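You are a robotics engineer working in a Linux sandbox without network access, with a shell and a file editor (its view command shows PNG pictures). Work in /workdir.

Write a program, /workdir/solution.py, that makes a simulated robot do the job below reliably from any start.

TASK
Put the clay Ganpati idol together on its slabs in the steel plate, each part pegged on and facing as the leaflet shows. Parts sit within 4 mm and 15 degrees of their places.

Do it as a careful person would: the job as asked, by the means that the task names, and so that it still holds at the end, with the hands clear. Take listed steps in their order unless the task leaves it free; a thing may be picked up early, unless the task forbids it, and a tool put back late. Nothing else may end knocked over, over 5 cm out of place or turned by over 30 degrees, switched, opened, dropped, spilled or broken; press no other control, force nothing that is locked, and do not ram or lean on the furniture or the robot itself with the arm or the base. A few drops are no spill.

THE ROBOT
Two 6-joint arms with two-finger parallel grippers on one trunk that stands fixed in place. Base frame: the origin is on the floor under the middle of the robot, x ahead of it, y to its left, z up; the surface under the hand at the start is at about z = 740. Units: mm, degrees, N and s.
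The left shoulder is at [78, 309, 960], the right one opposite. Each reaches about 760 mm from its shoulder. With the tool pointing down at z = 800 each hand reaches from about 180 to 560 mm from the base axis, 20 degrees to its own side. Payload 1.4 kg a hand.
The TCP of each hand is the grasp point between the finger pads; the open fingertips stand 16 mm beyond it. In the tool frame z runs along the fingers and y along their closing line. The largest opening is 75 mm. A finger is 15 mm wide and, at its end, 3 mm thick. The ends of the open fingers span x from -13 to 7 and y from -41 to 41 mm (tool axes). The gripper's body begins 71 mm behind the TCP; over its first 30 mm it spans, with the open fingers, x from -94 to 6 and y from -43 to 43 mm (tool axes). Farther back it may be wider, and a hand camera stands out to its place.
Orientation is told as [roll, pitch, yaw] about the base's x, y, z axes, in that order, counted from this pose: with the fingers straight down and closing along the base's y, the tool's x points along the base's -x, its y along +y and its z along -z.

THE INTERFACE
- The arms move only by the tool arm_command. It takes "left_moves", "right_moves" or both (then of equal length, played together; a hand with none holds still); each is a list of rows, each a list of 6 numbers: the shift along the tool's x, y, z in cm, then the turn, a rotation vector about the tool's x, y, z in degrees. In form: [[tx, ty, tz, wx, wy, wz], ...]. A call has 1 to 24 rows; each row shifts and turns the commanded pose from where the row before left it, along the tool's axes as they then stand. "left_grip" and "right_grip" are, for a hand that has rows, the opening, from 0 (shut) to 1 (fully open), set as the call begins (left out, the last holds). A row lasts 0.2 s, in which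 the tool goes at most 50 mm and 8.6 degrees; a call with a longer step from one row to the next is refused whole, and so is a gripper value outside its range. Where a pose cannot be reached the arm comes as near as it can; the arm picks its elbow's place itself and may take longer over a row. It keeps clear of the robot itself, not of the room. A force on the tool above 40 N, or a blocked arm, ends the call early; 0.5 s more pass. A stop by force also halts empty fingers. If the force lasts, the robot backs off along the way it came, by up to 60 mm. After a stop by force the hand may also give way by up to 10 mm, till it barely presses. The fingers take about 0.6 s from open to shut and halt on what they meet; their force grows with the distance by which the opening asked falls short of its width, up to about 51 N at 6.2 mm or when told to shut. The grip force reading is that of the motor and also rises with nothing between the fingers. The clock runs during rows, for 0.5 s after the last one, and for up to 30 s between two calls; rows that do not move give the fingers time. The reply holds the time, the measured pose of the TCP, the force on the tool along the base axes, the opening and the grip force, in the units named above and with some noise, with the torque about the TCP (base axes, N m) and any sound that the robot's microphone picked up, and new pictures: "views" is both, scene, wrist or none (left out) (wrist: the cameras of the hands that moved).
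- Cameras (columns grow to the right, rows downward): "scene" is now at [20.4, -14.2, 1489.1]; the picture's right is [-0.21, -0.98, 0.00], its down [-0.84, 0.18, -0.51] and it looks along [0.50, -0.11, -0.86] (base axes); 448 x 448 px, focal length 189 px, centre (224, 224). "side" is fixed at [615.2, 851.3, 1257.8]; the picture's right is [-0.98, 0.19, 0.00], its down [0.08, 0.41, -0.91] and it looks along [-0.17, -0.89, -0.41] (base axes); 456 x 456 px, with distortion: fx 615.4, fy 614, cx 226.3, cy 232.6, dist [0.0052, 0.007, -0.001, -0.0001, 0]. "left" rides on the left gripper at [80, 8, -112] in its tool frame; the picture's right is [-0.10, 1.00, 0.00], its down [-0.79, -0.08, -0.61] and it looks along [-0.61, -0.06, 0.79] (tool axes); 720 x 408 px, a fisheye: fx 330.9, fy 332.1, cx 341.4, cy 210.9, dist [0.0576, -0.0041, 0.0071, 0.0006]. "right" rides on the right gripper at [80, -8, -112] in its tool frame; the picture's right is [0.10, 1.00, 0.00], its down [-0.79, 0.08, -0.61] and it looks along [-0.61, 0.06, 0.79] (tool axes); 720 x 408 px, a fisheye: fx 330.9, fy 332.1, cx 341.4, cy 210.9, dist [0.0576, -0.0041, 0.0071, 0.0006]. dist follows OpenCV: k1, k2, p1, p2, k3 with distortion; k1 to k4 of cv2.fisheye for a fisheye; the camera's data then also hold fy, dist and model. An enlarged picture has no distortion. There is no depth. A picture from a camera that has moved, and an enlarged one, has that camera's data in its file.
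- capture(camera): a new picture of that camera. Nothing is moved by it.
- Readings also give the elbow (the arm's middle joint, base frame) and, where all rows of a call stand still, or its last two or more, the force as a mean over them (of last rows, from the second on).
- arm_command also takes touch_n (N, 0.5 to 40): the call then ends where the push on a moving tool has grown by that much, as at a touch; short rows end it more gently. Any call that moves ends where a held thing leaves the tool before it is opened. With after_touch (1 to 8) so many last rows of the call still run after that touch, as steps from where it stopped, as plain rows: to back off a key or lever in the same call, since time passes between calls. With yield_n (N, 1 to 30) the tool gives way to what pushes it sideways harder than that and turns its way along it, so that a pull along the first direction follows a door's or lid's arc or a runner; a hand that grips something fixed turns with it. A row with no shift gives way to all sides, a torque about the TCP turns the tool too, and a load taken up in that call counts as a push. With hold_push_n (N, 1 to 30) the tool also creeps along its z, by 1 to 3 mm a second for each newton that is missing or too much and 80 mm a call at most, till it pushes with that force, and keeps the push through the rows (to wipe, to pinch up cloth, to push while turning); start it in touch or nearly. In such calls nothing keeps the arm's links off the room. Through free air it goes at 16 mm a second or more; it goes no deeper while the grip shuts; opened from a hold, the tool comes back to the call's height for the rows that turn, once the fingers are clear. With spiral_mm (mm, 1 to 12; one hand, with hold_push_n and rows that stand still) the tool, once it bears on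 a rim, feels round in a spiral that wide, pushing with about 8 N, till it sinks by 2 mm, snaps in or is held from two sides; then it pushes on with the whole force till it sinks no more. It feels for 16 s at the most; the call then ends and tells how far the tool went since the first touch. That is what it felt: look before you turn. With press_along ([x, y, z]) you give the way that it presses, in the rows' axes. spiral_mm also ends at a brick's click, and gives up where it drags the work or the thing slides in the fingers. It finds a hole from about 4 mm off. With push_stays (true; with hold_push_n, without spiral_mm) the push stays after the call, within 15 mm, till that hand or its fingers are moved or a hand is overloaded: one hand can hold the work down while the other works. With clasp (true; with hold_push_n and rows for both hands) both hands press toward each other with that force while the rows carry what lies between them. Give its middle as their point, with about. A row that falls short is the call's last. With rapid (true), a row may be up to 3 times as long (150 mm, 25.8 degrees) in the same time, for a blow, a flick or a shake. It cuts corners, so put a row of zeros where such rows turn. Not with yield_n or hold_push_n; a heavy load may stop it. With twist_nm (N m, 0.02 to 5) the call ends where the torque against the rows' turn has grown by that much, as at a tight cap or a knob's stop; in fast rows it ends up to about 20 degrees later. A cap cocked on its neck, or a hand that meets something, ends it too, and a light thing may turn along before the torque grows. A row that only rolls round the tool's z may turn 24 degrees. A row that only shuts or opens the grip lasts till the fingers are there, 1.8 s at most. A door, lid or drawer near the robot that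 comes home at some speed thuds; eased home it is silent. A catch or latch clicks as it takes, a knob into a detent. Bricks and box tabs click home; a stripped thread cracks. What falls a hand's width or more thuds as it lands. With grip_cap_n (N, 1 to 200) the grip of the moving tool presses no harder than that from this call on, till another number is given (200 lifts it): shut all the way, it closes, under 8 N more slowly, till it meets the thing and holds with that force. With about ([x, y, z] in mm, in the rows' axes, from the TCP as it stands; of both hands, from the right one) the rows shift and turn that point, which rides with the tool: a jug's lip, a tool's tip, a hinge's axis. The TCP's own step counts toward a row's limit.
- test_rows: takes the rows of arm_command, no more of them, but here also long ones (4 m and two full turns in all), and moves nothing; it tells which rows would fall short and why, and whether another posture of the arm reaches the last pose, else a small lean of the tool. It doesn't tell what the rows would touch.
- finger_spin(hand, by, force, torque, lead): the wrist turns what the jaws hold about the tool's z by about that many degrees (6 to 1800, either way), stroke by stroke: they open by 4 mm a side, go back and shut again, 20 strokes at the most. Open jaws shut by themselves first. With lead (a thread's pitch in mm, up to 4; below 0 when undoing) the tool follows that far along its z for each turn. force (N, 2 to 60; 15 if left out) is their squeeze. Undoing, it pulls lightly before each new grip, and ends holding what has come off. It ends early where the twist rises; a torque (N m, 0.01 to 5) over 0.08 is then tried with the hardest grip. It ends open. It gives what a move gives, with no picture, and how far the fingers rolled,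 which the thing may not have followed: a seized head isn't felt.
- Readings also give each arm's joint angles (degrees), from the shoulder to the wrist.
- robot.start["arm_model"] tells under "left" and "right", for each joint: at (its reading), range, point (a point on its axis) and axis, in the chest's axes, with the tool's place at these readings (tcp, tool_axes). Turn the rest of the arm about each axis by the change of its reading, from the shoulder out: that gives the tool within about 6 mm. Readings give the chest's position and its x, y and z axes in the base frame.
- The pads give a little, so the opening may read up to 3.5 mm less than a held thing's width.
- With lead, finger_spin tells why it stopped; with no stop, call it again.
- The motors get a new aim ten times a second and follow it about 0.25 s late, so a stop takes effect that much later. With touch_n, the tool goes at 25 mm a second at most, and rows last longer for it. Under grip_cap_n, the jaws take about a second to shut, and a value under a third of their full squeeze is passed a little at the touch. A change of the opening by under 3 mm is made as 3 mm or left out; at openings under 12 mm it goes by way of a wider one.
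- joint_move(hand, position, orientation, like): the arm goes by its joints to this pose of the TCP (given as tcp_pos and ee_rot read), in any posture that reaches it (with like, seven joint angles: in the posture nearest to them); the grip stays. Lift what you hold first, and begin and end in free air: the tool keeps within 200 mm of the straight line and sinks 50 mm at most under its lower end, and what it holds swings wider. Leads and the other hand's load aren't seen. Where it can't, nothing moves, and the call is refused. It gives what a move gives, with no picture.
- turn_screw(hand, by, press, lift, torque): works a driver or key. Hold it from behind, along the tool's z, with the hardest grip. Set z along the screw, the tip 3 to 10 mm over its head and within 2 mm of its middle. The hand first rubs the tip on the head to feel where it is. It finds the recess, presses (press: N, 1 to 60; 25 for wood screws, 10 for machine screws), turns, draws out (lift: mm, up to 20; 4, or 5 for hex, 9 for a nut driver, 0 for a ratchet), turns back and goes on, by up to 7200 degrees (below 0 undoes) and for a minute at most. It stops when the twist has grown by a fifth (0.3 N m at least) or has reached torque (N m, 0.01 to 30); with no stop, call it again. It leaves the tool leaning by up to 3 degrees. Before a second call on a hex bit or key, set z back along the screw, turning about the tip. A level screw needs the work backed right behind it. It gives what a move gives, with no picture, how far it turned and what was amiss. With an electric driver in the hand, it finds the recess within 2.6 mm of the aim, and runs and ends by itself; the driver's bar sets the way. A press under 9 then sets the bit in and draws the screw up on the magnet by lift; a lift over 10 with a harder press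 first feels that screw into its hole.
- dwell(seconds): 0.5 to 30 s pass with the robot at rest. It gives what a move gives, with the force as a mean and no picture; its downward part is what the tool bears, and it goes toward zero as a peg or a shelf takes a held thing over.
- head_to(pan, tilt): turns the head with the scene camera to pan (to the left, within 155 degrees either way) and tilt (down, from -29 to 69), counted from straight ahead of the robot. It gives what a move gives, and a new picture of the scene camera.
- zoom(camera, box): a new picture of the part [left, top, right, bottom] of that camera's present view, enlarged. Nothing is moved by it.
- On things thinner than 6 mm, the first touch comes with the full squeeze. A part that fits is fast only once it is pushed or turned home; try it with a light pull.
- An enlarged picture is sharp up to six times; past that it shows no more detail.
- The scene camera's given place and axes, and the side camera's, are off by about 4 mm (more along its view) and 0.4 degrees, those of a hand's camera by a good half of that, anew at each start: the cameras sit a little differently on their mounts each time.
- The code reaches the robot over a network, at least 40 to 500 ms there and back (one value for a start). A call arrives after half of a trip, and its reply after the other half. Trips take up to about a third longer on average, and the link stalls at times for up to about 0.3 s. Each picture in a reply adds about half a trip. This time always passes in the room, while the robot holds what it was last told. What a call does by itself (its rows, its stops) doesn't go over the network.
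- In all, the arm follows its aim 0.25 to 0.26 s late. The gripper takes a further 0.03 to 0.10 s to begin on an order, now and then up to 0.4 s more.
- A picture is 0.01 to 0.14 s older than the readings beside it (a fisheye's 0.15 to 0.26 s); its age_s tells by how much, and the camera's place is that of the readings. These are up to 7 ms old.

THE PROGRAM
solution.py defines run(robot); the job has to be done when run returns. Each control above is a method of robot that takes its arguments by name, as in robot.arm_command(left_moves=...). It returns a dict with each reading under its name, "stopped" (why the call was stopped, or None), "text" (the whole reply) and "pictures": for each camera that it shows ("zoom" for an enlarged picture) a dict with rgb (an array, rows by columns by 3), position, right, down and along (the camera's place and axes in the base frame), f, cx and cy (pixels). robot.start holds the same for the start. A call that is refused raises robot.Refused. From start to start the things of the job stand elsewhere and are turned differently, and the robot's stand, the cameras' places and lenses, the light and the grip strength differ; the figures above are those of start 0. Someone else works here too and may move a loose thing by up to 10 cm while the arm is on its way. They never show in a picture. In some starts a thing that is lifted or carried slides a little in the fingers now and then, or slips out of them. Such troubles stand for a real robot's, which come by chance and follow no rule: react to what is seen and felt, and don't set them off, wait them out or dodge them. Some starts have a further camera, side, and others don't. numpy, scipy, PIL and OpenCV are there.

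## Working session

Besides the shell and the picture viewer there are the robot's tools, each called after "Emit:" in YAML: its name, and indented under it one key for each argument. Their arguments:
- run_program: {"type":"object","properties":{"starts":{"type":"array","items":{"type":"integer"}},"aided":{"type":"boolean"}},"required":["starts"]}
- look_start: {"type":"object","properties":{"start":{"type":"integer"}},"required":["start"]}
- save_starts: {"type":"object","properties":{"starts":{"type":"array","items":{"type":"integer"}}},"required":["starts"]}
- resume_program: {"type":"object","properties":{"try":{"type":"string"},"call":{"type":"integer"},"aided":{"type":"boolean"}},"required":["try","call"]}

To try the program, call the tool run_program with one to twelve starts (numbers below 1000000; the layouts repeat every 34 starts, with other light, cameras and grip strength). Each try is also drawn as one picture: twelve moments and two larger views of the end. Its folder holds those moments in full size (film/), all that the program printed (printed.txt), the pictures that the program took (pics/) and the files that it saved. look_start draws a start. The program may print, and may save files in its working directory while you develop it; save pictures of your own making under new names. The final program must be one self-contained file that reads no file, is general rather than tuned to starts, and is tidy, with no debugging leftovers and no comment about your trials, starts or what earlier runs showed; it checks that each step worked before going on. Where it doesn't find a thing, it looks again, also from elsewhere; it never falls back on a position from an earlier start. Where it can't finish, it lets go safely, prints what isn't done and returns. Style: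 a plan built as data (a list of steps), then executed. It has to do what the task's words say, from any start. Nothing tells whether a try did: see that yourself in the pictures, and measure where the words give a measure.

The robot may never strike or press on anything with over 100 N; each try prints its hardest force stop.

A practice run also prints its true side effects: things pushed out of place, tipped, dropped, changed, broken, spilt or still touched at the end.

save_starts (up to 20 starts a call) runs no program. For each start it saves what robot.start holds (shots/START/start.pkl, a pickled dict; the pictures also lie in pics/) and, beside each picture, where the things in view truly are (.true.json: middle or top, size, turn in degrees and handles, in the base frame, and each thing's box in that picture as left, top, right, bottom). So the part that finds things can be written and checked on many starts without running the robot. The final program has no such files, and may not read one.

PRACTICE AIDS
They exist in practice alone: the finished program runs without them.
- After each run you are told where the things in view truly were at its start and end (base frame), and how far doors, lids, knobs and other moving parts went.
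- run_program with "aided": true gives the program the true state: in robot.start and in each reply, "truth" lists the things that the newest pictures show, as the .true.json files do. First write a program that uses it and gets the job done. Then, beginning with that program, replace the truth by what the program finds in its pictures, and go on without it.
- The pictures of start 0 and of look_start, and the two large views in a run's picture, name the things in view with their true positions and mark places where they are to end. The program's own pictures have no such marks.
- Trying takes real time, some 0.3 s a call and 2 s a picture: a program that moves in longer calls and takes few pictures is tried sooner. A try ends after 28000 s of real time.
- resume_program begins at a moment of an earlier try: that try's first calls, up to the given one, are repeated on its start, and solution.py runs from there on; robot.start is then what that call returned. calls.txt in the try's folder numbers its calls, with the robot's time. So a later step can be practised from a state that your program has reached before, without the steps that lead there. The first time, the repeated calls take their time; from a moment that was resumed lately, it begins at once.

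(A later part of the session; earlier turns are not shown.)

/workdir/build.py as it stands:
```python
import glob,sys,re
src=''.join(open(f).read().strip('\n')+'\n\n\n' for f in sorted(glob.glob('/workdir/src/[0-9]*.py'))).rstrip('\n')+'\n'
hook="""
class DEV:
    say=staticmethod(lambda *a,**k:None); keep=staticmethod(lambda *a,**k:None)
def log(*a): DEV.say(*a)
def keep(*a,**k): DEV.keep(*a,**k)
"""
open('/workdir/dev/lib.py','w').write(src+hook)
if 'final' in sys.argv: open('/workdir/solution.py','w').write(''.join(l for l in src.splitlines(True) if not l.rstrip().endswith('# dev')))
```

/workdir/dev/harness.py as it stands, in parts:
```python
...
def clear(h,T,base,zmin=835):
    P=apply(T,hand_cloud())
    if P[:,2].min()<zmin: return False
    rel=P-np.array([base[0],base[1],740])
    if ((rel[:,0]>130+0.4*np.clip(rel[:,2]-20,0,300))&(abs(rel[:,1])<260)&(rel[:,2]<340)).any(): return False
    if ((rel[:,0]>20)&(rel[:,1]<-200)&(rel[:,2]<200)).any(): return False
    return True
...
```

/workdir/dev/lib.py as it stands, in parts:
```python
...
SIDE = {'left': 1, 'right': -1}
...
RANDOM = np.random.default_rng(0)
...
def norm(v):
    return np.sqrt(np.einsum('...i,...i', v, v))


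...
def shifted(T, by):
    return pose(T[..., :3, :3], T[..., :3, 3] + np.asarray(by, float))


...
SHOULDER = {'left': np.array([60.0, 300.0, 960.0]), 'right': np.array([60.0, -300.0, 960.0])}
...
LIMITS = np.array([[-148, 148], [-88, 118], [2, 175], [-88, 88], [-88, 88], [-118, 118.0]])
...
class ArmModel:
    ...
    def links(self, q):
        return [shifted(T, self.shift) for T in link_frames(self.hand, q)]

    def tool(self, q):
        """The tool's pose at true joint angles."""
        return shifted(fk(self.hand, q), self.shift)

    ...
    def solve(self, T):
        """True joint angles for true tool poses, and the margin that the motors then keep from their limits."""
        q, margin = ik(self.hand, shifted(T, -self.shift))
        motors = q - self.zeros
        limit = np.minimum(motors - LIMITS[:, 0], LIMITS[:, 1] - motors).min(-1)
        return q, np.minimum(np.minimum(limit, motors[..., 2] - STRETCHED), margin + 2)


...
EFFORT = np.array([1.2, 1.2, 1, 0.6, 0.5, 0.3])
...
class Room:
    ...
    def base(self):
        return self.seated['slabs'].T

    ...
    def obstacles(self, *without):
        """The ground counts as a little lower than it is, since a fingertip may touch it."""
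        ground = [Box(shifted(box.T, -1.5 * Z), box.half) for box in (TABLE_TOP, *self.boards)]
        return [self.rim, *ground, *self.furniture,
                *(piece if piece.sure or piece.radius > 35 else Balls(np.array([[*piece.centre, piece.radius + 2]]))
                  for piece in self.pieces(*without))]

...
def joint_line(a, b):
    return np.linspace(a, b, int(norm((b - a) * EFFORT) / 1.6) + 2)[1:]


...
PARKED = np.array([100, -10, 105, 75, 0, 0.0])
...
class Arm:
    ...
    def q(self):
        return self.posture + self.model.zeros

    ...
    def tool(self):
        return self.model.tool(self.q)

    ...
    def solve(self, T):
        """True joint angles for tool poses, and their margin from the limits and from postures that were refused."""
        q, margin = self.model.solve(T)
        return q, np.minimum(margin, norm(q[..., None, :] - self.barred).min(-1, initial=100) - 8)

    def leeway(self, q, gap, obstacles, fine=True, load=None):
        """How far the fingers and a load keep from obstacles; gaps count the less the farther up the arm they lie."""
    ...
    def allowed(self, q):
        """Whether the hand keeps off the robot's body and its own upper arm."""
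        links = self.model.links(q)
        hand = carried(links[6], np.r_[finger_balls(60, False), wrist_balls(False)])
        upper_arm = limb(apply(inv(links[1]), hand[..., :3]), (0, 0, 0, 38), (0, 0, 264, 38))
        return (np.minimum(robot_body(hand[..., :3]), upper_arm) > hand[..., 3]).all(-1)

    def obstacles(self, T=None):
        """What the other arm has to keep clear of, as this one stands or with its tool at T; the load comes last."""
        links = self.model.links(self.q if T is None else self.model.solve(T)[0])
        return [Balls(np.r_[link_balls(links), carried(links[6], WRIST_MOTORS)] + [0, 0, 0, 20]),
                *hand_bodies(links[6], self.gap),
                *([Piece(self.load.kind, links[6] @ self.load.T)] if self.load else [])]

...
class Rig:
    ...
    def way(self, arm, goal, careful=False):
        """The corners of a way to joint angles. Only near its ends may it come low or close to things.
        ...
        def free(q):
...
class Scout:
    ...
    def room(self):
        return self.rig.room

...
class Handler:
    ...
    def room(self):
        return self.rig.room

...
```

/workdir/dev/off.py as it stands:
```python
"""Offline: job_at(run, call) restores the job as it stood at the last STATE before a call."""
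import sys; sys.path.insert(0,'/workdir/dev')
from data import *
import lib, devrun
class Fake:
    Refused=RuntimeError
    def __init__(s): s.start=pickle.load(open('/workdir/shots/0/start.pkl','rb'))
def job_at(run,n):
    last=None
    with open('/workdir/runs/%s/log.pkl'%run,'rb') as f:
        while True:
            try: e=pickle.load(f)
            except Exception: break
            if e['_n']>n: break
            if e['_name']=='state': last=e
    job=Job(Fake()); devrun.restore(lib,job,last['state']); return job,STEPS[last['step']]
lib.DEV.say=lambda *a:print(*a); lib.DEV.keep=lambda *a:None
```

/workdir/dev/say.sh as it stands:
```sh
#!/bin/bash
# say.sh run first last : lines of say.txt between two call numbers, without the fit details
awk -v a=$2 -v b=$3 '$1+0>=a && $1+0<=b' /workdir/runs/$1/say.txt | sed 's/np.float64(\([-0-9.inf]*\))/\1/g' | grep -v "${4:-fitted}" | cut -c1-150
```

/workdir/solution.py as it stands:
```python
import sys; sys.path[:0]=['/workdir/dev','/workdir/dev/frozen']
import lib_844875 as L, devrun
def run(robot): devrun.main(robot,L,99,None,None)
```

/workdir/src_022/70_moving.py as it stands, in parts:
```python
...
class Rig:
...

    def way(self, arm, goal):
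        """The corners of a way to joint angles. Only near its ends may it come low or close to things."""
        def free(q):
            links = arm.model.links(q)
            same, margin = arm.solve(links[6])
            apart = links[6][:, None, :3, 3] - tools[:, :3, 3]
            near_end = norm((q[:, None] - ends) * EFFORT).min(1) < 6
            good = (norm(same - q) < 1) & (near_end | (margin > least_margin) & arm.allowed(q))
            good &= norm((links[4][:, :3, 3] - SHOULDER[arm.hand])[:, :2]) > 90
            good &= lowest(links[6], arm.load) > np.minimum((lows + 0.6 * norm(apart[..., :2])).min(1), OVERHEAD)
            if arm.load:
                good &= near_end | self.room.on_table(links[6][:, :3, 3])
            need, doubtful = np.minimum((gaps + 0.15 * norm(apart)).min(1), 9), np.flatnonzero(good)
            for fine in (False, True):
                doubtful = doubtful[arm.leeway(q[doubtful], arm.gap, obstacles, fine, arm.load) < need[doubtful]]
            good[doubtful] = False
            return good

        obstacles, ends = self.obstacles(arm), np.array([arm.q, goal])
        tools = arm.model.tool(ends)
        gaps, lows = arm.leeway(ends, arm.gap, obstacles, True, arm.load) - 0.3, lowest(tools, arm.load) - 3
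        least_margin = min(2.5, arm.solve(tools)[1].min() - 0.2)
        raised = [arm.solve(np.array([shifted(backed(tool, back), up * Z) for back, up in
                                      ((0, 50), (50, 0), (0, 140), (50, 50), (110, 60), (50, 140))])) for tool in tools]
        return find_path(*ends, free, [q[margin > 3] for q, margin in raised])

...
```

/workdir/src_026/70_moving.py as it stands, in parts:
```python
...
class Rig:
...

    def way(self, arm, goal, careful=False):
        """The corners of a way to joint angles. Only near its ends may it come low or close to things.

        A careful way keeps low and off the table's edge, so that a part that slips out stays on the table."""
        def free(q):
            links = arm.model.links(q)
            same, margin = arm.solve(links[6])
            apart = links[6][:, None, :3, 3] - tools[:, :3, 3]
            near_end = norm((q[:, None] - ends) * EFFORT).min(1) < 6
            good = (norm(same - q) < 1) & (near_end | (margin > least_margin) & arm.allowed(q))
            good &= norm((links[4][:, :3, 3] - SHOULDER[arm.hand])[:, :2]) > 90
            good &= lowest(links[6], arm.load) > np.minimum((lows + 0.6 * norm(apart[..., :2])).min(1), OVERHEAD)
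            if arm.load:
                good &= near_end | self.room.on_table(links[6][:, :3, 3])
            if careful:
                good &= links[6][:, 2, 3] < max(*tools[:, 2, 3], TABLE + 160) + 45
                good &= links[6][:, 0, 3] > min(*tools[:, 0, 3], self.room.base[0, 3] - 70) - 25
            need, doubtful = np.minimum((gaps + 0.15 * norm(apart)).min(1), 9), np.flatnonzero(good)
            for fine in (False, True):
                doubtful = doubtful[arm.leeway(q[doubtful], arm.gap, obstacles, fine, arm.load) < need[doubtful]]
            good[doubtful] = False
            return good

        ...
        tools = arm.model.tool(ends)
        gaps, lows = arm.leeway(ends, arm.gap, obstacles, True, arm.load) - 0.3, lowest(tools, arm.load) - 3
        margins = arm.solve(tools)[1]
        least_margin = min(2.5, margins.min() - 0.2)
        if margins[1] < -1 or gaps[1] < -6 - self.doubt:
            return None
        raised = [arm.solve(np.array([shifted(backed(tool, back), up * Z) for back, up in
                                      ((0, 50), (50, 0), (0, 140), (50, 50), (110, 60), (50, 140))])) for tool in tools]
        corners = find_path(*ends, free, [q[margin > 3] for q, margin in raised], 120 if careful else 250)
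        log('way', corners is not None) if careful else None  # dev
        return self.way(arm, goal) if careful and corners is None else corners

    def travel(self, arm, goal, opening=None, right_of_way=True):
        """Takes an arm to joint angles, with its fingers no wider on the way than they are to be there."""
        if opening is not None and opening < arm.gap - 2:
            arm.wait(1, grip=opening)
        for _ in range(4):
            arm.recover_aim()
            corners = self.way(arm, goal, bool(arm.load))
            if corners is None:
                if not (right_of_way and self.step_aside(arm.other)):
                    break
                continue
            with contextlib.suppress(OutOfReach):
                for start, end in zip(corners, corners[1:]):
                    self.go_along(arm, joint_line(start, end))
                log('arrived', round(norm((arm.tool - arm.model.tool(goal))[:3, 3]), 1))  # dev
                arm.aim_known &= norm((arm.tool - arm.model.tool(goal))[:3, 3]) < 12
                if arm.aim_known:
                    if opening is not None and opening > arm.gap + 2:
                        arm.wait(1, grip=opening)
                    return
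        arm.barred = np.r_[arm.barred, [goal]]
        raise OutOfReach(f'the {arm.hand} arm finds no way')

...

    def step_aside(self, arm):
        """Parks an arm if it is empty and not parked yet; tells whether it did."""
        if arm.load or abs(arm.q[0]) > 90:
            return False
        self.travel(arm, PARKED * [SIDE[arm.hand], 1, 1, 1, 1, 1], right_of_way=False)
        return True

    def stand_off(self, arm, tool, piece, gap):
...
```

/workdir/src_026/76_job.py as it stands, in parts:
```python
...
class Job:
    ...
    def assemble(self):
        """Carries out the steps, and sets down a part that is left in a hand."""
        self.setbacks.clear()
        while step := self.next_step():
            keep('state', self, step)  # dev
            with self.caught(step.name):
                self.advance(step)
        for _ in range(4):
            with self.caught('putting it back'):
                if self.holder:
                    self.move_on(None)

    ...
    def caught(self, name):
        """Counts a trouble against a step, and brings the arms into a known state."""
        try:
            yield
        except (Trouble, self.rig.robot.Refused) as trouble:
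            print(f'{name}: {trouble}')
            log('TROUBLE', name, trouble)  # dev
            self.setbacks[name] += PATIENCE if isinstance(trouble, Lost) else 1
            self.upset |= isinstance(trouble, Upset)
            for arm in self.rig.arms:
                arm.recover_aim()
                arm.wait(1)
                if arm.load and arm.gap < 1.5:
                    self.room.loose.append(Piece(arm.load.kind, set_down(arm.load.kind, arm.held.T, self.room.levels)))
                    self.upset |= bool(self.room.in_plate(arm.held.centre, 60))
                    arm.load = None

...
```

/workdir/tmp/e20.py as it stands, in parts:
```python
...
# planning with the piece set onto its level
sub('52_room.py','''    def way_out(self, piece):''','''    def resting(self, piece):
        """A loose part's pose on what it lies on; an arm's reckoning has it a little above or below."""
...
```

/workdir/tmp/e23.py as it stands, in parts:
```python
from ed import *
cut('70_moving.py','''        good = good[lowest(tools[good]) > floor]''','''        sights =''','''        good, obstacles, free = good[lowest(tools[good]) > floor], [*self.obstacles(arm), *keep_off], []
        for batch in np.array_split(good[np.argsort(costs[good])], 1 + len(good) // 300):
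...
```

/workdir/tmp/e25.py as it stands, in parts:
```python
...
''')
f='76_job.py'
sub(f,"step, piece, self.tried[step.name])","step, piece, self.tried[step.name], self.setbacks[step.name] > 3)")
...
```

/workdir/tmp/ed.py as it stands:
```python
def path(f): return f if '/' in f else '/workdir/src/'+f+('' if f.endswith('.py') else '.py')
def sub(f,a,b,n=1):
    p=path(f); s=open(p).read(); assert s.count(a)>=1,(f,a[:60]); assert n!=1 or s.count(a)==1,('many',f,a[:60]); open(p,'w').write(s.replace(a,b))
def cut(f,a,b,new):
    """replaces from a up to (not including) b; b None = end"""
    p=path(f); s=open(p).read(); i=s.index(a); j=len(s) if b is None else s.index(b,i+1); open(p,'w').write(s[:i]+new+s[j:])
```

```bash
cd /workdir && python build.py >/dev/null; cat > tmp/nw.py <<'E'
import sys; sys.path.insert(0,'/workdir/dev')
from off import *
run,n,hand=sys.argv[1],int(sys.argv[2]),sys.argv[3]
job,step=job_at(run,n)
arm=next(a for a in job.rig.arms if a.hand==hand)
print('q',arm.q,'motors',arm.motors,'gap',arm.gap,'barred',arm.barred,'other q',arm.other.q)
print('tool',arm.tool)
arm.barred=arm.barred[:0]
obs=job.rig.obstacles(arm)
for o in obs:
    g=arm.leeway(arm.q[None],arm.gap,[o],True)[0]
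    if g<9: print(type(o.thing).__name__, getattr(getattr(o.thing,'kind',None),'shape',None), o.centre, round(g,1))
print('margin',arm.solve(arm.tool[None]), arm.allowed(arm.q[None]))
goal=PARKED*[SIDE[hand],1,1,1,1,1]
print('goal leeway',arm.leeway(goal[None],arm.gap,obs,True), arm.solve(arm.model.tool(goal)[None]))
for k in range(3):
    import time; t=time.time(); print(job.rig.way(arm,goal) is not None, time.time()-t)
E
python tmp/nw.py 026_start32 2288 right; python tmp/nw.py 026_start33 1980 left
```

```text
q [  23.6   38.1   86.6   67.1   58.8 -103.2] motors [  23.5   38.1   86.4   64.2   59.4 -100.2] gap 28.6 barred [] other q [ 99.4 -10.2 106.1  74.3  -0.1  -0.5]
tool [[  0.2  -0.9  -0.4 380.2]
 [ -0.4  -0.5   0.7 -35.1]
 [ -0.9   0.   -0.5 882.4]
 [  0.    0.    0.    1. ]]
Piece <function ear at 0x7f6c183ce8e0> [ 484.2 -193.8  860.5] 1.9
Piece <function halo at 0x7f6c183ceca0> [358.5   0.4 831.4] 7.2
margin (array([[  23.6,   38.1,   86.6,   67.1,   58.8, -103.2]]), array([16.8])) [ True]
goal leeway [16.] (array([[-100.,  -10.,  105.,   75.,   -0.,    0.]]), array([15.]))
True 2.0944526195526123
False 4.4657347202301025
False 4.543386220932007
q [-69.3  65.6  78.5 -45.2  70.8  49.9] motors [-69.5  65.   78.7 -46.6  69.9  47.3] gap 54.6 barred [] other q [15.  10.6 90.7 60.   9.7 93.6]
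tool [[  -0.1    0.     1.   412.9]
 [   0.9    0.5    0.  -153.9]
 [  -0.5    0.9   -0.1  863.5]
 [   0.     0.     0.     1. ]]
margin (array([[-69.3,  65.6,  78.5, -45.2,  70.8,  49.9]]), array([18.1])) [ True]
goal leeway [16.] (array([[100., -10., 105.,  75.,   0.,  -0.]]), array([14.1]))
True 4.9662110805511475
False 6.638122320175171
False 6.999493837356567
```

```bash
cd /workdir && cat > tmp/nw2.py <<'E'
import sys; sys.path.insert(0,'/workdir/dev')
from off import *
import time
def mk(mode):
  def find_path(start, goal, free, hints, tries):
    def grow(tree, target):
        branch = min(tree, key=lambda branch: norm(branch[-1] - target))
        line = joint_line(branch[-1], target)
        reached = np.argmin(np.r_[free(line), False])
        if reached == len(line) or reached > 4:
            tree.append([*branch, line[-1] if reached == len(line) else line[reached - 3]])
        return reached == len(line)
    trees = [[[start]], [[goal]]]
    if grow(trees[0], goal):
        return [start, goal]
    for tree, targets in zip(trees, hints):
        for target in targets:
            grow(tree, target)
    print('  after hints',len(trees[0]),len(trees[1]),[len(h) for h in hints],end=' ')
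    for k in range(tries):
        mine, other = trees[k % 2], trees[1 - k % 2]
        if k > 1:
            if mode==0: t=start + RANDOM.random() * (goal - start) + RANDOM.normal(0, 12 + k / 5, 6)
            elif mode==1: t=(mine[RANDOM.integers(len(mine))][-1]+RANDOM.normal(0,14,6)/EFFORT) if k%4<2 else start + RANDOM.random() * (goal - start) + RANDOM.normal(0, 12 + k / 5, 6)
            elif mode==2:
                c=np.clip(np.array([b[-1] for b in mine])[RANDOM.integers(len(mine),size=12)]+RANDOM.normal(0,12+k/20,(12,6))/EFFORT,*LIMITS.T)
                t=c[free(c).argmax()]
            grow(mine, np.clip(t, *LIMITS.T))
        if grow(other, mine[-1][-1]):
            print('k',k,len(trees[0]),len(trees[1]),end=' ')
            return [start]
    print('FAIL',len(trees[0]),len(trees[1]),end=' ')
    return None
  return find_path
for run,n,hand in (('026_start32',2288,'right'),('026_start33',1980,'left')):
    job,step=job_at(run,n)
    arm=next(a for a in job.rig.arms if a.hand==hand); arm.barred=arm.barred[:0]
    goal=PARKED*[SIDE[hand],1,1,1,1,1]
    for mode in (0,1,2):
        lib.find_path=mk(mode); print(run,'mode',mode)
        for k in range(5):
            t=time.time(); job.rig.way(arm,goal); print(round(time.time()-t,1))
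E
python tmp/nw2.py
```

```text
026_start32 mode 0
  after hints 1 3 [2, 2] k 96 2 45 3.4
  after hints 1 3 [2, 2] FAIL 1 108 4.2
  after hints 1 3 [2, 2] FAIL 1 98 4.5
  after hints 1 3 [2, 2] FAIL 1 101 4.5
  after hints 1 3 [2, 2] FAIL 3 105 4.6
026_start32 mode 1
  after hints 1 3 [2, 2] k 170 3 81 3.1
  after hints 1 3 [2, 2] k 92 4 46 1.7
  after hints 1 3 [2, 2] FAIL 1 99 4.1
  after hints 1 3 [2, 2] FAIL 2 109 4.0
  after hints 1 3 [2, 2] FAIL 1 115 4.2
026_start32 mode 2
  after hints 1 3 [2, 2] FAIL 1 124 4.5
  after hints 1 3 [2, 2] k 169 3 89 3.5
  after hints 1 3 [2, 2] k 188 4 100 3.5
  after hints 1 3 [2, 2] k 172 3 91 3.3
  after hints 1 3 [2, 2] k 22 2 14 0.5
026_start33 mode 0
  after hints 2 1 [6, 0] FAIL 7 87 6.2
  after hints 2 1 [6, 0] k 170 6 70 4.0
  after hints 2 1 [6, 0] FAIL 7 101 6.3
  after hints 2 1 [6, 0] k 121 8 49 3.2
  after hints 2 1 [6, 0] k 233 8 84 6.5
026_start33 mode 1
  after hints 2 1 [6, 0] k 97 17 46 2.2
  after hints 2 1 [6, 0] k 230 26 95 5.7
  after hints 2 1 [6, 0] FAIL 31 103 6.4
  after hints 2 1 [6, 0] k 206 23 92 4.4
  after hints 2 1 [6, 0] k 102 11 49 2.2
026_start33 mode 2
  after hints 2 1 [6, 0] k 121 29 63 3.0
  after hints 2 1 [6, 0] k 81 24 45 2.1
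  after hints 2 1 [6, 0] FAIL 31 129 6.8
  after hints 2 1 [6, 0] k 168 43 87 4.1
  after hints 2 1 [6, 0] k 151 32 81 3.7
```

```bash
cd /workdir && cat > tmp/nw3.py <<'E'
import sys; sys.path.insert(0,'/workdir/dev')
from off import *
for run,n,hand in (('026_start32',2288,'right'),('026_start33',1980,'left')):
    job,step=job_at(run,n)
    arm=next(a for a in job.rig.arms if a.hand==hand); arm.barred=arm.barred[:0]
    obs=job.rig.obstacles(arm); tool=arm.tool
    print(run, 'base',job.room.base[:3,3], 'other',arm.other.tool[:3,3])
    for name,sh in (('up',Z),('back',-tool[:3,2]),('-x',-X),('+y',Y),('-y',-Y),('+x',X)):
        for d in (10,25,50,100):
            T=shifted(tool,d*sh); q,m=arm.solve(T[None])
            g=[(round(float(arm.leeway(q,arm.gap,[o],True)[0]),1),getattr(getattr(getattr(o.thing,'kind',None),'shape',None),'__name__',type(o.thing).__name__)) for o in obs]
            print(' ',name,d,'m',m,'allowed',arm.allowed(q),sorted(g)[:2],'wrist r',norm((arm.model.links(q)[4][:,:3,3]-SHOULDER[hand])[:,:2]))
E
python tmp/nw3.py
```

```text
026_start32 base [ 471.6 -242.8  740. ] other [  -8.6  520.8 1013.9]
  up 10 m [16.8] allowed [ True] [(2.6, 'ear'), (7.2, 'halo')] wrist r [415.]
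  up 25 m [16.8] allowed [ True] [(5.4, 'ear'), (7.4, 'halo')] wrist r [415.]
  up 50 m [13.1] allowed [ True] [(13.8, 'ear'), (16.0, 'Balls')] wrist r [415.]
  up 100 m [2.4] allowed [ True] [(16.0, 'Balls'), (16.0, 'Balls')] wrist r [415.]
  back 10 m [14.5] allowed [ True] [(-1.8, 'ear'), (7.1, 'halo')] wrist r [416.2]
  back 25 m [11.2] allowed [ True] [(-6.2, 'ear'), (8.5, 'crown')] wrist r [418.4]
  back 50 m [6.] allowed [ True] [(-3.6, 'ear'), (-1.3, 'crown')] wrist r [423.]
  back 100 m [-9.1] allowed [ True] [(-7.9, 'crown'), (4.5, 'head')] wrist r [435.2]
  -x 10 m [17.9] allowed [ True] [(0.3, 'halo'), (5.7, 'ear')] wrist r [405.8]
  -x 25 m [19.7] allowed [ True] [(-7.0, 'halo'), (12.3, 'blessing_arm')] wrist r [392.]
  -x 50 m [23.] allowed [ True] [(8.7, 'halo'), (13.7, 'blessing_arm')] wrist r [369.4]
  -x 100 m [28.1] allowed [ True] [(16.0, 'Balls'), (16.0, 'Balls')] wrist r [325.1]
  +y 10 m [19.2] allowed [ True] [(1.9, 'halo'), (5.6, 'ear')] wrist r [418.9]
  +y 25 m [22.9] allowed [ True] [(-5.7, 'halo'), (12.1, 'ear')] wrist r [425.3]
  +y 50 m [28.1] allowed [ True] [(-10.2, 'halo'), (16.0, 'Balls')] wrist r [436.8]
  +y 100 m [28.4] allowed [ True] [(2.7, 'halo'), (16.0, 'Balls')] wrist r [463.]
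  -y 10 m [14.3] allowed [ True] [(-0.8, 'ear'), (3.9, 'halo')] wrist r [411.2]
  -y 25 m [10.6] allowed [ True] [(-1.6, 'ear'), (-1.6, 'halo')] wrist r [405.9]
  -y 50 m [4.5] allowed [ True] [(-3.3, 'ear'), (-2.1, 'trunk')] wrist r [398.2]
  -y 100 m [-6.9] allowed [ True] [(-8.4, 'head'), (-4.6, 'crown')] wrist r [387.3]
  +x 10 m [15.7] allowed [ True] [(-1.5, 'halo'), (-1.2, 'ear')] wrist r [424.2]
  +x 25 m [14.3] allowed [ True] [(-4.4, 'ear'), (-1.7, 'halo')] wrist r [438.1]
  +x 50 m [9.9] allowed [ True] [(-3.4, 'ear'), (9.9, 'blessing_arm')] wrist r [461.4]
  +x 100 m [-12.4] allowed [ True] [(16.0, 'Balls'), (16.0, 'Balls')] wrist r [508.6]
026_start33 base [ 463.8 -100.1  740. ] other [ 411.7 -127.4 1018.3]
  up 10 m [18.1] allowed [ True] [(16.0, 'Balls'), (16.0, 'Balls')] wrist r [531.1]
  up 25 m [18.1] allowed [ True] [(16.0, 'Balls'), (16.0, 'Balls')] wrist r [531.1]
  up 50 m [18.1] allowed [ True] [(15.0, 'Body'), (16.0, 'Balls')] wrist r [531.1]
  up 100 m [18.1] allowed [ True] [(-19.7, 'Body'), (-3.3, 'Body')] wrist r [531.1]
  back 10 m [17.1] allowed [ True] [(16.0, 'Balls'), (16.0, 'Balls')] wrist r [527.9]
  back 25 m [15.5] allowed [ True] [(16.0, 'Balls'), (16.0, 'Balls')] wrist r [523.4]
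  back 50 m [12.9] allowed [ True] [(13.5, 'Balls'), (16.0, 'Balls')] wrist r [516.9]
  back 100 m [7.6] allowed [False] [(-1.3, 'Balls'), (16.0, 'Balls')] wrist r [507.2]
  -x 10 m [17.1] allowed [ True] [(16.0, 'Balls'), (16.0, 'Balls')] wrist r [527.6]
  -x 25 m [15.5] allowed [ True] [(16.0, 'Balls'), (16.0, 'Balls')] wrist r [522.7]
  -x 50 m [12.9] allowed [ True] [(14.6, 'Balls'), (16.0, 'Balls')] wrist r [515.4]
  -x 100 m [7.6] allowed [False] [(1.4, 'Balls'), (16.0, 'Balls')] wrist r [504.2]
  +y 10 m [18.5] allowed [ True] [(16.0, 'Balls'), (16.0, 'Balls')] wrist r [521.8]
  +y 25 m [19.1] allowed [ True] [(16.0, 'Balls'), (16.0, 'Balls')] wrist r [507.8]
  +y 50 m [20.2] allowed [ True] [(8.5, 'trunk'), (16.0, 'Balls')] wrist r [484.7]
  +y 100 m [21.5] allowed [ True] [(15.8, 'blessing_arm'), (16.0, 'Balls')] wrist r [439.1]
  -y 10 m [17.7] allowed [ True] [(16.0, 'Balls'), (16.0, 'Balls')] wrist r [540.5]
  -y 25 m [17.2] allowed [ True] [(16.0, 'Balls'), (16.0, 'Balls')] wrist r [554.5]
  -y 50 m [16.4] allowed [ True] [(16.0, 'Balls'), (16.0, 'Balls')] wrist r [578.1]
  -y 100 m [-20.9] allowed [ True] [(16.0, 'Balls'), (16.0, 'Balls')] wrist r [611.8]
  +x 10 m [19.1] allowed [ True] [(16.0, 'Balls'), (16.0, 'Balls')] wrist r [534.8]
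  +x 25 m [20.6] allowed [ True] [(16.0, 'Balls'), (16.0, 'Balls')] wrist r [540.5]
  +x 50 m [23.] allowed [ True] [(5.2, 'ear'), (5.7, 'open_arm')] wrist r [550.9]
  +x 100 m [27.5] allowed [ True] [(4.3, 'ear'), (7.2, 'open_arm')] wrist r [574.4]
```

```bash
cd /workdir && cat > tmp/e52.py <<'E'
from ed import *
f='70_moving.py'
sub(f,'''    def way(self, arm, goal, careful=False):
        """The corners of a way to joint angles. Only near its ends may it come low or close to things.

        A careful way keeps low and off the table's edge, so that a part that slips out stays on the table."""
        def free(q):''','''    def way(self, arm, goal):
        """The corners of a way to joint angles, or None. Only near its ends may it come low or close to things.

        A careful way keeps low and off the table's edge, so that a part that slips out stays on the table.
        The gap that a way keeps grows by widening with each mm from its ends."""
        def free(q):''')
sub(f,"(gaps + 0.15 * norm(apart))","(gaps + widening * norm(apart))")
cut(f,"        corners = find_path(*ends, free,","    def travel(",'''        for careful, widening in [(True, 0.15)] * bool(arm.load) + [(False, 0.15), (False, 0.03)]:
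            corners = find_path(*ends, free, [q[margin > 3] for q, margin in raised], 110 if careful else 170)
            log('way', careful, widening, corners is not None) if careful or corners is None else None  # dev
            if corners:
                return corners
        return None

''')
sub(f,"self.way(arm, goal, bool(arm.load))","self.way(arm, goal)")
sub(f,'''        arm.barred = np.r_[arm.barred, [goal]]
        raise''','''        if right_of_way:
            arm.barred = np.r_[arm.barred, [goal]]
        raise''')
sub(f,'''    def step_aside(self, arm):
        """Parks an arm if it is empty and not parked yet; tells whether it did."""
        if arm.load or abs(arm.q[0]) > 90:
            return False
        self.travel(arm, PARKED * [SIDE[arm.hand], 1, 1, 1, 1, 1], right_of_way=False)
        return True
''','''    def step_aside(self, arm, other_first=True):
        """Parks an arm if it is empty and not parked yet, if need be after the other one; tells whether it did."""
        if arm.load or abs(arm.q[0]) > 90:
            return False
        try:
            self.travel(arm, PARKED * [SIDE[arm.hand], 1, 1, 1, 1, 1], right_of_way=False)
        except OutOfReach:
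            if not (other_first and self.step_aside(arm.other, False)):
                raise
            self.step_aside(arm, False)
        return True
''')
f='52_room.py'
sub(f,'''        if k > 1:
            grow(mine, np.clip(start + RANDOM.random() * (goal - start) + RANDOM.normal(0, 12 + k / 5, 6), *LIMITS.T))
''','''        if k > 1:
            between_ends = start + RANDOM.random((6, 1)) * (goal - start) + RANDOM.normal(0, 12 + k / 4, (6, 6))
            near_tree = RANDOM.choice([branch[-1] for branch in mine], 6) + RANDOM.normal(0, 14, (6, 6)) / EFFORT
            targets = np.clip(near_tree if k % 4 < 2 else between_ends, *LIMITS.T)
            grow(mine, targets[free(targets).argmax()])
''')
f='76_job.py'
sub(f,'''        self.setbacks.clear()
        while''','''        self.setbacks.clear()
        self.rig.lift_bars()
        while''')
sub(f,'''            for arm in self.rig.arms:
                arm.barred = arm.barred[:0]
''','''            self.rig.lift_bars()
''')
f='70_moving.py'
sub(f,'''    def way(self, arm, goal):''','''    def lift_bars(self):
        """Allows the postures again that the arms have come to shun."""
        for arm in self.arms:
            arm.barred = arm.barred[:0]

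    def way(self, arm, goal):''')
E
cd tmp && cat ed.py && python e52.py && cd .. && python build.py && python tmp/nw.py 026_start32 2288 right | tail -9; python tmp/nw.py 026_start33 1980 left | tail -9
```

```text
def path(f): return f if '/' in f else '/workdir/src/'+f+('' if f.endswith('.py') else '.py')
def sub(f,a,b,n=1):
    p=path(f); s=open(p).read(); assert s.count(a)>=1,(f,a[:60]); assert n!=1 or s.count(a)==1,('many',f,a[:60]); open(p,'w').write(s.replace(a,b))
def cut(f,a,b,new):
    """replaces from a up to (not including) b; b None = end"""
    p=path(f); s=open(p).read(); i=s.index(a); j=len(s) if b is None else s.index(b,i+1); open(p,'w').write(s[:i]+new+s[j:])
 [  0.    0.    0.    1. ]]
Piece <function ear at 0x7fc93dd328e0> [ 484.2 -193.8  860.5] 1.9
Piece <function halo at 0x7fc93dd32ca0> [358.5   0.4 831.4] 7.2
margin (array([[  23.6,   38.1,   86.6,   67.1,   58.8, -103.2]]), array([16.8])) [ True]
goal leeway [16.] (array([[-100.,  -10.,  105.,   75.,   -0.,    0.]]), array([15.]))
True 1.6306021213531494
True 2.78336238861084
way False 0.15 False
True 3.700195550918579
 [   0.     0.     0.     1. ]]
margin (array([[-69.3,  65.6,  78.5, -45.2,  70.8,  49.9]]), array([18.1])) [ True]
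goal leeway [16.] (array([[100., -10., 105.,  75.,   0.,  -0.]]), array([14.1]))
way False 0.15 False
True 5.661845684051514
True 1.2910676002502441
way False 0.15 False
way False 0.03 False
False 9.16154146194458
```

```bash
cd /workdir && grep -n "TROUBLE\|AUDIT\|PICK\|STOPPED" runs/026_start93/say.txt | sed 's/np.float64(\([-0-9.inf]*\))/\1/g' | cut -d: -f2- | cut -c1-330 | head -70
```

```text
166 t293 PICK bolster right 23 1
254 t439 PICK bolster right 23 26
338 t596 PICK bolster right 23 0
450 t789 PICK belly right 55 12
556 t969 PICK right_leg right 63 12
656 t1141 PICK left_leg right 63 12
767 t1345 PICK mouse left 18 12
832 t1466 PICK mouse right 18 0
948 t1673 PICK chest right 44 0
1028 t1819 PICK blessing_arm left 20 61
1130 t2020 PICK open_arm right 20 14
1203 t2161 PICK open_arm right 20 15
1306 t2346 PICK head right 46 36
1416 t2547 PICK trunk left 17 30
1488 t2685 PICK trunk right 16 61
1581 t2867 TROUBLE trunk the head cannot be made out
1600 t2894 AUDIT right bolster 0.92 [0.4 0.8]; left bolster 0.76 [0.8 1.7]; belly 0.63 [4.3 2.1]; right leg 0.85 [0.7 0.3]; left leg 0.80 [0.5 0.5]; mouse 0.71 [0.3 0.9]; chest 0.16 [3.6 3. ]; blessing arm 0.85 [0.9 0.8]; open-handed arm 0.81 [1.2 1.2]; head 0.69 [17.7  8.3];
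1600 t2894 TROUBLE chest unseated True
1600 t2894 TROUBLE head unseated True
1645 t2974 PICK chest right 27 9
1674 t3042 TROUBLE chest the right arm finds no way
1709 t3100 PICK chest right 26 4
1765 t3209 PICK chest right 45 24
1843 t3370 PICK chest right 30 51
1934 t3541 TROUBLE chest the left arm finds no way
1981 t3625 TROUBLE chest the right arm finds no way
2021 t3695 PICK chest left 26 60
2088 t3831 PICK modak right 19 13
2191 t4025 TROUBLE modak the open-handed arm cannot be made out
2211 t4059 AUDIT right bolster 0.95 [0.6 0.8]; left bolster 0.89 [1.4 1.2]; belly 0.06 [5.5 4. ]; right leg 0.69 [0.8 0.6]; left leg 0.69 [ 8.  21.4]; mouse 0.69 [0.5 0.8]; blessing arm 0.84 [1.  0.2]; open-handed arm 0.86 [11.2 24.7];
2211 t4059 TROUBLE belly unseated True
2211 t4059 TROUBLE open-handed arm unseated False
2340 t4279 PICK belly right 55 5
2405 t4420 PICK belly right 55 42
2608 t4790 TROUBLE belly it does not go onto its peg
2625 t4818 AUDIT right bolster 0.93 [0.4 0.7]; left bolster 0.65 [0.2 0.8]; right leg 0.92 [0.7 0.4]; left leg 0.55 [ 7.9 21. ]; mouse 0.68 [0.2 0.6]; blessing arm 0.87 [1.2 0.2];
2625 t4818 TROUBLE left leg unseated False
2663 t4888 PICK belly right 54 44
2780 t5112 PICK open_arm right 20 30
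2838 t5224 PICK left_leg right 27 16
2922 t5378 PICK open_arm right 20 24
```

```bash
cd /workdir && bash dev/say.sh 026_start93 1300 1600 'STATE\|arrived\|way True' | cut -c1-170; python dev/show.py 026_start93 1405 1414 1575 1581 1600
```

```text
1306 t2346 seen head False 0.95 [-2.   1.2 -3. ]
1306 t2346 direct [(4.6, 'right')]
1306 t2346 PICK head right 46 36
1320 t2381 sighted 0.93 [ 4.2 -2.5  2.3] [ 0.2 -0.1 -0.4]
1325 t2388 sighted 0.91 [0.6 0.1 0.5] [ 0.2 -0.1  0.1]
1330 t2395 sighted 0.86 [-0.5  1.  -0.3] [ 0.1 -0.1  0.2]
1339 t2414 gripped 46.3 45.9 15.8 [-0.9  2.3 -4.5]
1349 t2431 load 1 0.9 [-0.9 -0.7 -0.2] [-3.7  2.8 -3.5] 45.9
1349 t2431 onward [(1.2, 'seat')]
1358 t2447 load 1 0.89 [ 0.4 -0.1 -0.8] [-0.8 -0.6 -0.4] 45.9
1368 t2463 fitted idol [ 0.3  0.   0.3 -0.2 -1.2  0.8] cam [-1.6 -1.4  0. ] ('load', array([-1.3, -2.1, -1.5, -1.2,  0.1,  0.8]))
1368 t2463 shares 0.88 0.88 [34.5  1.2]
1375 t2474 fitted idol [ 0.1 -0.   0.1 -0.1  0.4  0.1] cam [-1.7 -1.4  0. ] ('load', array([-0.2, -0.2, -0.1, -0. ,  0.1, -0.1]))
1375 t2474 shares 0.91 0.88 [18.6  0.8]
1389 t2506 lowered -0.39
1392 t2508 fitted idol [-0.1  0.2  0.1  0.2 -0.4 -0.4] cam [-1.4 -1.8 -0.1] ('load', array([-0.2,  0.4, -0.2,  0. ,  0. , -0.2]))
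1392 t2508 shares 0.79 0.89 [0.2 1. ]
1402 t2523 fitted idol [ 0.3 -0.1  0.   0.   1.5 -0.1] cam [-1.6 -0.  -0.1] ('head', array([-0.3,  0.5,  0.3, -0. , -0.1, -0.2]))
1402 t2523 shares 0.82 0.86 [0.5 0.8]
1416 t2547 seen trunk False 0.95 [ -0.6  -2.8 -22.4]
1416 t2547 direct []
1416 t2547 detours left 11 [(36.4, 'rest'), (18.0, 'rest'), (18.2, 'rest'), (18.9, 'pass')]
1416 t2547 detours right 0 []
1416 t2547 PICK trunk left 17 30
1424 t2570 sighted 0.99 [-0.8 -1.  -0.8] [0.1 0.  0.1]
1430 t2579 sighted 0.96 [-0.3  0.6  0. ] [0.  0.  0.1]
1438 t2594 gripped 17.1 17.5 15.9 [ 0.2 -0.8  1.3]
1447 t2609 load 1 0.99 [ 3.5 -2.9 -1.3] [ 0.2 -0.3  0.9] 17.5
1447 t2609 onward [(33.1, 'rest'), (14.7, 'rest'), (14.5, 'rest'), (15.8, 'pass')]
1458 t2628 load 1 0.91 [-0.6  2.7 -0.1] [-0.5  0.4 -0.1] 17.4
1470 t2656 put down -2.24
1488 t2685 seen trunk True 0.99 [ 2.1  0.9 -1.5]
1488 t2685 direct [(11.4, 'left'), (11.3, 'right')]
1488 t2685 detours left 71 [(35.6, 'rest'), (16.9, 'rest'), (16.9, 'rest'), (16.5, 'pass')]
1488 t2685 detours right 53 [(35.6, 'rest'), (16.9, 'rest'), (16.8, 'rest'), (17.9, 'pass')]
1488 t2685 PICK trunk right 16 61
1498 t2717 sighted 0.86 [3.1 2.4 1.7] [ 0.4 -0.3  0.4]
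1505 t2729 sighted 0.81 [ 0.4 -0.4  0.7] [ 0.  -0.2  0.3]
1510 t2737 sighted 0.78 [ 0.7 -0.2  0.4] [-0.1 -0.1 -0.1]
1517 t2751 gripped 15.8 14.4 16.2 [-3.  -0.3 -0.5]
1526 t2766 load 14 0.73 [ 0.1  2.1 -2. ] [4.1 1.1 2.5] 14.4
1526 t2766 onward [(1.8, 'seat')]
1536 t2782 load 1 0.95 [-1.4 -0.5 -0.7] [ 0.4 -0.5 -0.8] 14.3
1546 t2800 fitted idol [ 0.1  0.4 -0.3  0.9 -2.5 -0.4] cam [1.6 0.6 0.9] ('load', array([-0. , -0.1, -0.2,  0.8, -0. , -0.2]))
1546 t2800 shares 0.87 0.86 [41.9  2.2]
1554 t2812 fitted idol [ 0.1 -0.2  0.1 -0.4  2.2 -0.4] cam [0.8 2.5 0.2] ('load', array([ 0.7, -0.4, -0. , -0.5, -0.1,  1. ]))
1554 t2812 shares 0.88 0.84 [21.4  1.5]
1573 t2854 lowered 0.96
1576 t2855 fitted idol [-0.1  0.2 -0.2  0.7 -0.5  0.1] cam [ 0.3  1.  -0.6] ('load', array([ 1.2,  1. ,  0.7, -0.4,  0.1,  0.5]))
1576 t2855 shares 0.91 0.1 [3.2 1.5]
1581 t2867 TROUBLE trunk the head cannot be made out
1600 t2894 fitted idol [-0.1 -0.4  0.1 -1.9 -1.1 -1.1] cam [-0.5  0.1 -1. ] [-0.9  0.1 -0.7] ('head', array([ 0.4,  2. , -0.9,  2.9, -0.4,  1.2]))
1600 t2894 turned 0.51 [-2.1  8.7 -8.4]
1600 t2894 turned 0.69 [-0.4  5.8  1.9]
1600 t2894 AUDIT right bolster 0.92 [0.4 0.8]; left bolster 0.76 [0.8 1.7]; belly 0.63 [4.3 2.1]; right leg 0.85 [0.7 0.3]; left leg 0.80 [0.5 0.5]; m
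1600 t2894 TROUBLE chest unseated True
1600 t2894 TROUBLE head unseated True
1600 t2894 onward [(36.6, 'rest'), (17.4, 'rest'), (16.9, 'rest')]
```

View /workdir/tmp/a.png

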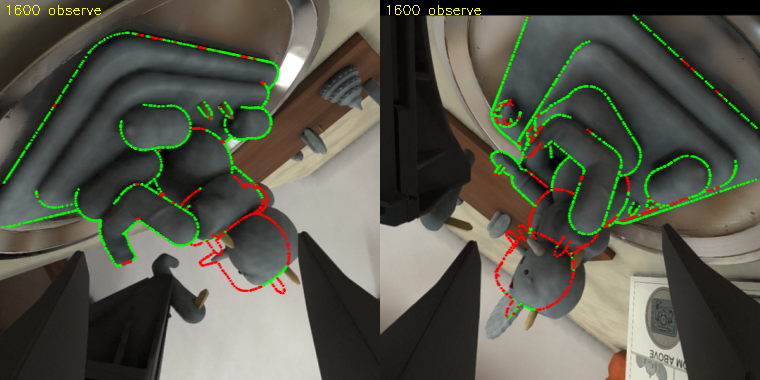

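```bash
cd /workdir && python dev/show.py 026_start93 c 1546 1582; python dev/show.py 026_start93 1554 1576 1600; cp tmp/a.png tmp/b.png
```

```text
1547 17.8 1.202352416262704 -0.1 [ 0.7 -0.4 -0.1]
1548 10.5 1.2704260075110556 -1.3 [-0.9 -0.7  0.1]
1549 4.1 0.6589244214117542 -1.8 [-0.3  0.  -0.7]
1550 1.4 1.3581897176867057 -0.4 [ 0.6 -0.9 -0.3]
1551 -0.7 0.6019276758749641 -1.1 [ 0.7  1.  -0.7]
1554 22.4 1.5299173063368314 -0.2 [ 0.  -0.2 -0.2]
1555 20.3 1.0661255658308963 -0.1 [-1.1 -0.8  0.2]
1556 17.0 1.1851011696412808 -1.2 [-1.3 -1.8  0.4]
1557 19.3 2.1047058382137394 1.1 [ 0.8  1.1 -0.6]
1558 15.9 1.343143415245917 -1.1 [-0.6  0.3  0.4]
1559 17.6 1.5546736660843774 0.6 [-0.6 -1.3 -0.2]
1560 16.4 1.2149001075313703 -0.6 [ 0.3  0.  -0.1]
1561 17.4 1.7872347150977148 0.5 [ 0.4  0.2 -0.7]
1562 16.4 1.9104825907622527 -0.6 [ 0.9  1.1 -0.3]
1563 18.1 1.5057364177928123 1.2 [-0.9 -0.4  0.3]
1564 14.8 0.28786656916858644 0.1 [-1.1 -0.1  1.3]
1565 12.5 0.29584665976517704 -0.0 [-1.5 -0.5 -0.4]
1566 11.7 0.11156393040056856 1.4 [0.1 0.5 0.6]
1567 10.4 0.1858260815778272 2.3 [-1.9  0.8 -0.9]
1568 8.6 0.40075728964156493 2.7 [-1.   0.6 -0.8]
1569 6.3 1.3540213339431317 2.6 [-2.  -0.1  1.4]
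1570 4.1 0.4475671679551558 2.6 [-0.9 -0.7 -0.4]
1571 2.2 0.8167462631522192 2.9 [-1.8 -1.2  1.6]
1572 2.0 0.8352194144313526 4.8 [-1.9  0.2  1.9]
1576 14.0 4.688974896350233e-14 0.0 [ 0.8  0.3 -0.1]
1577 9.7 1.3791371969424175 -0.8 [-0.1 -0.3 -1.7]
1578 7.9 0.49515230387983955 0.9 [ 0.1  0.5 -0.6]
1579 3.4 0.9641102918675958 -0.1 [1.  0.4 0.4]
1580 -0.1 0.27897274259847277 -0.1 [ 1.2  0.2 -0.2]
```

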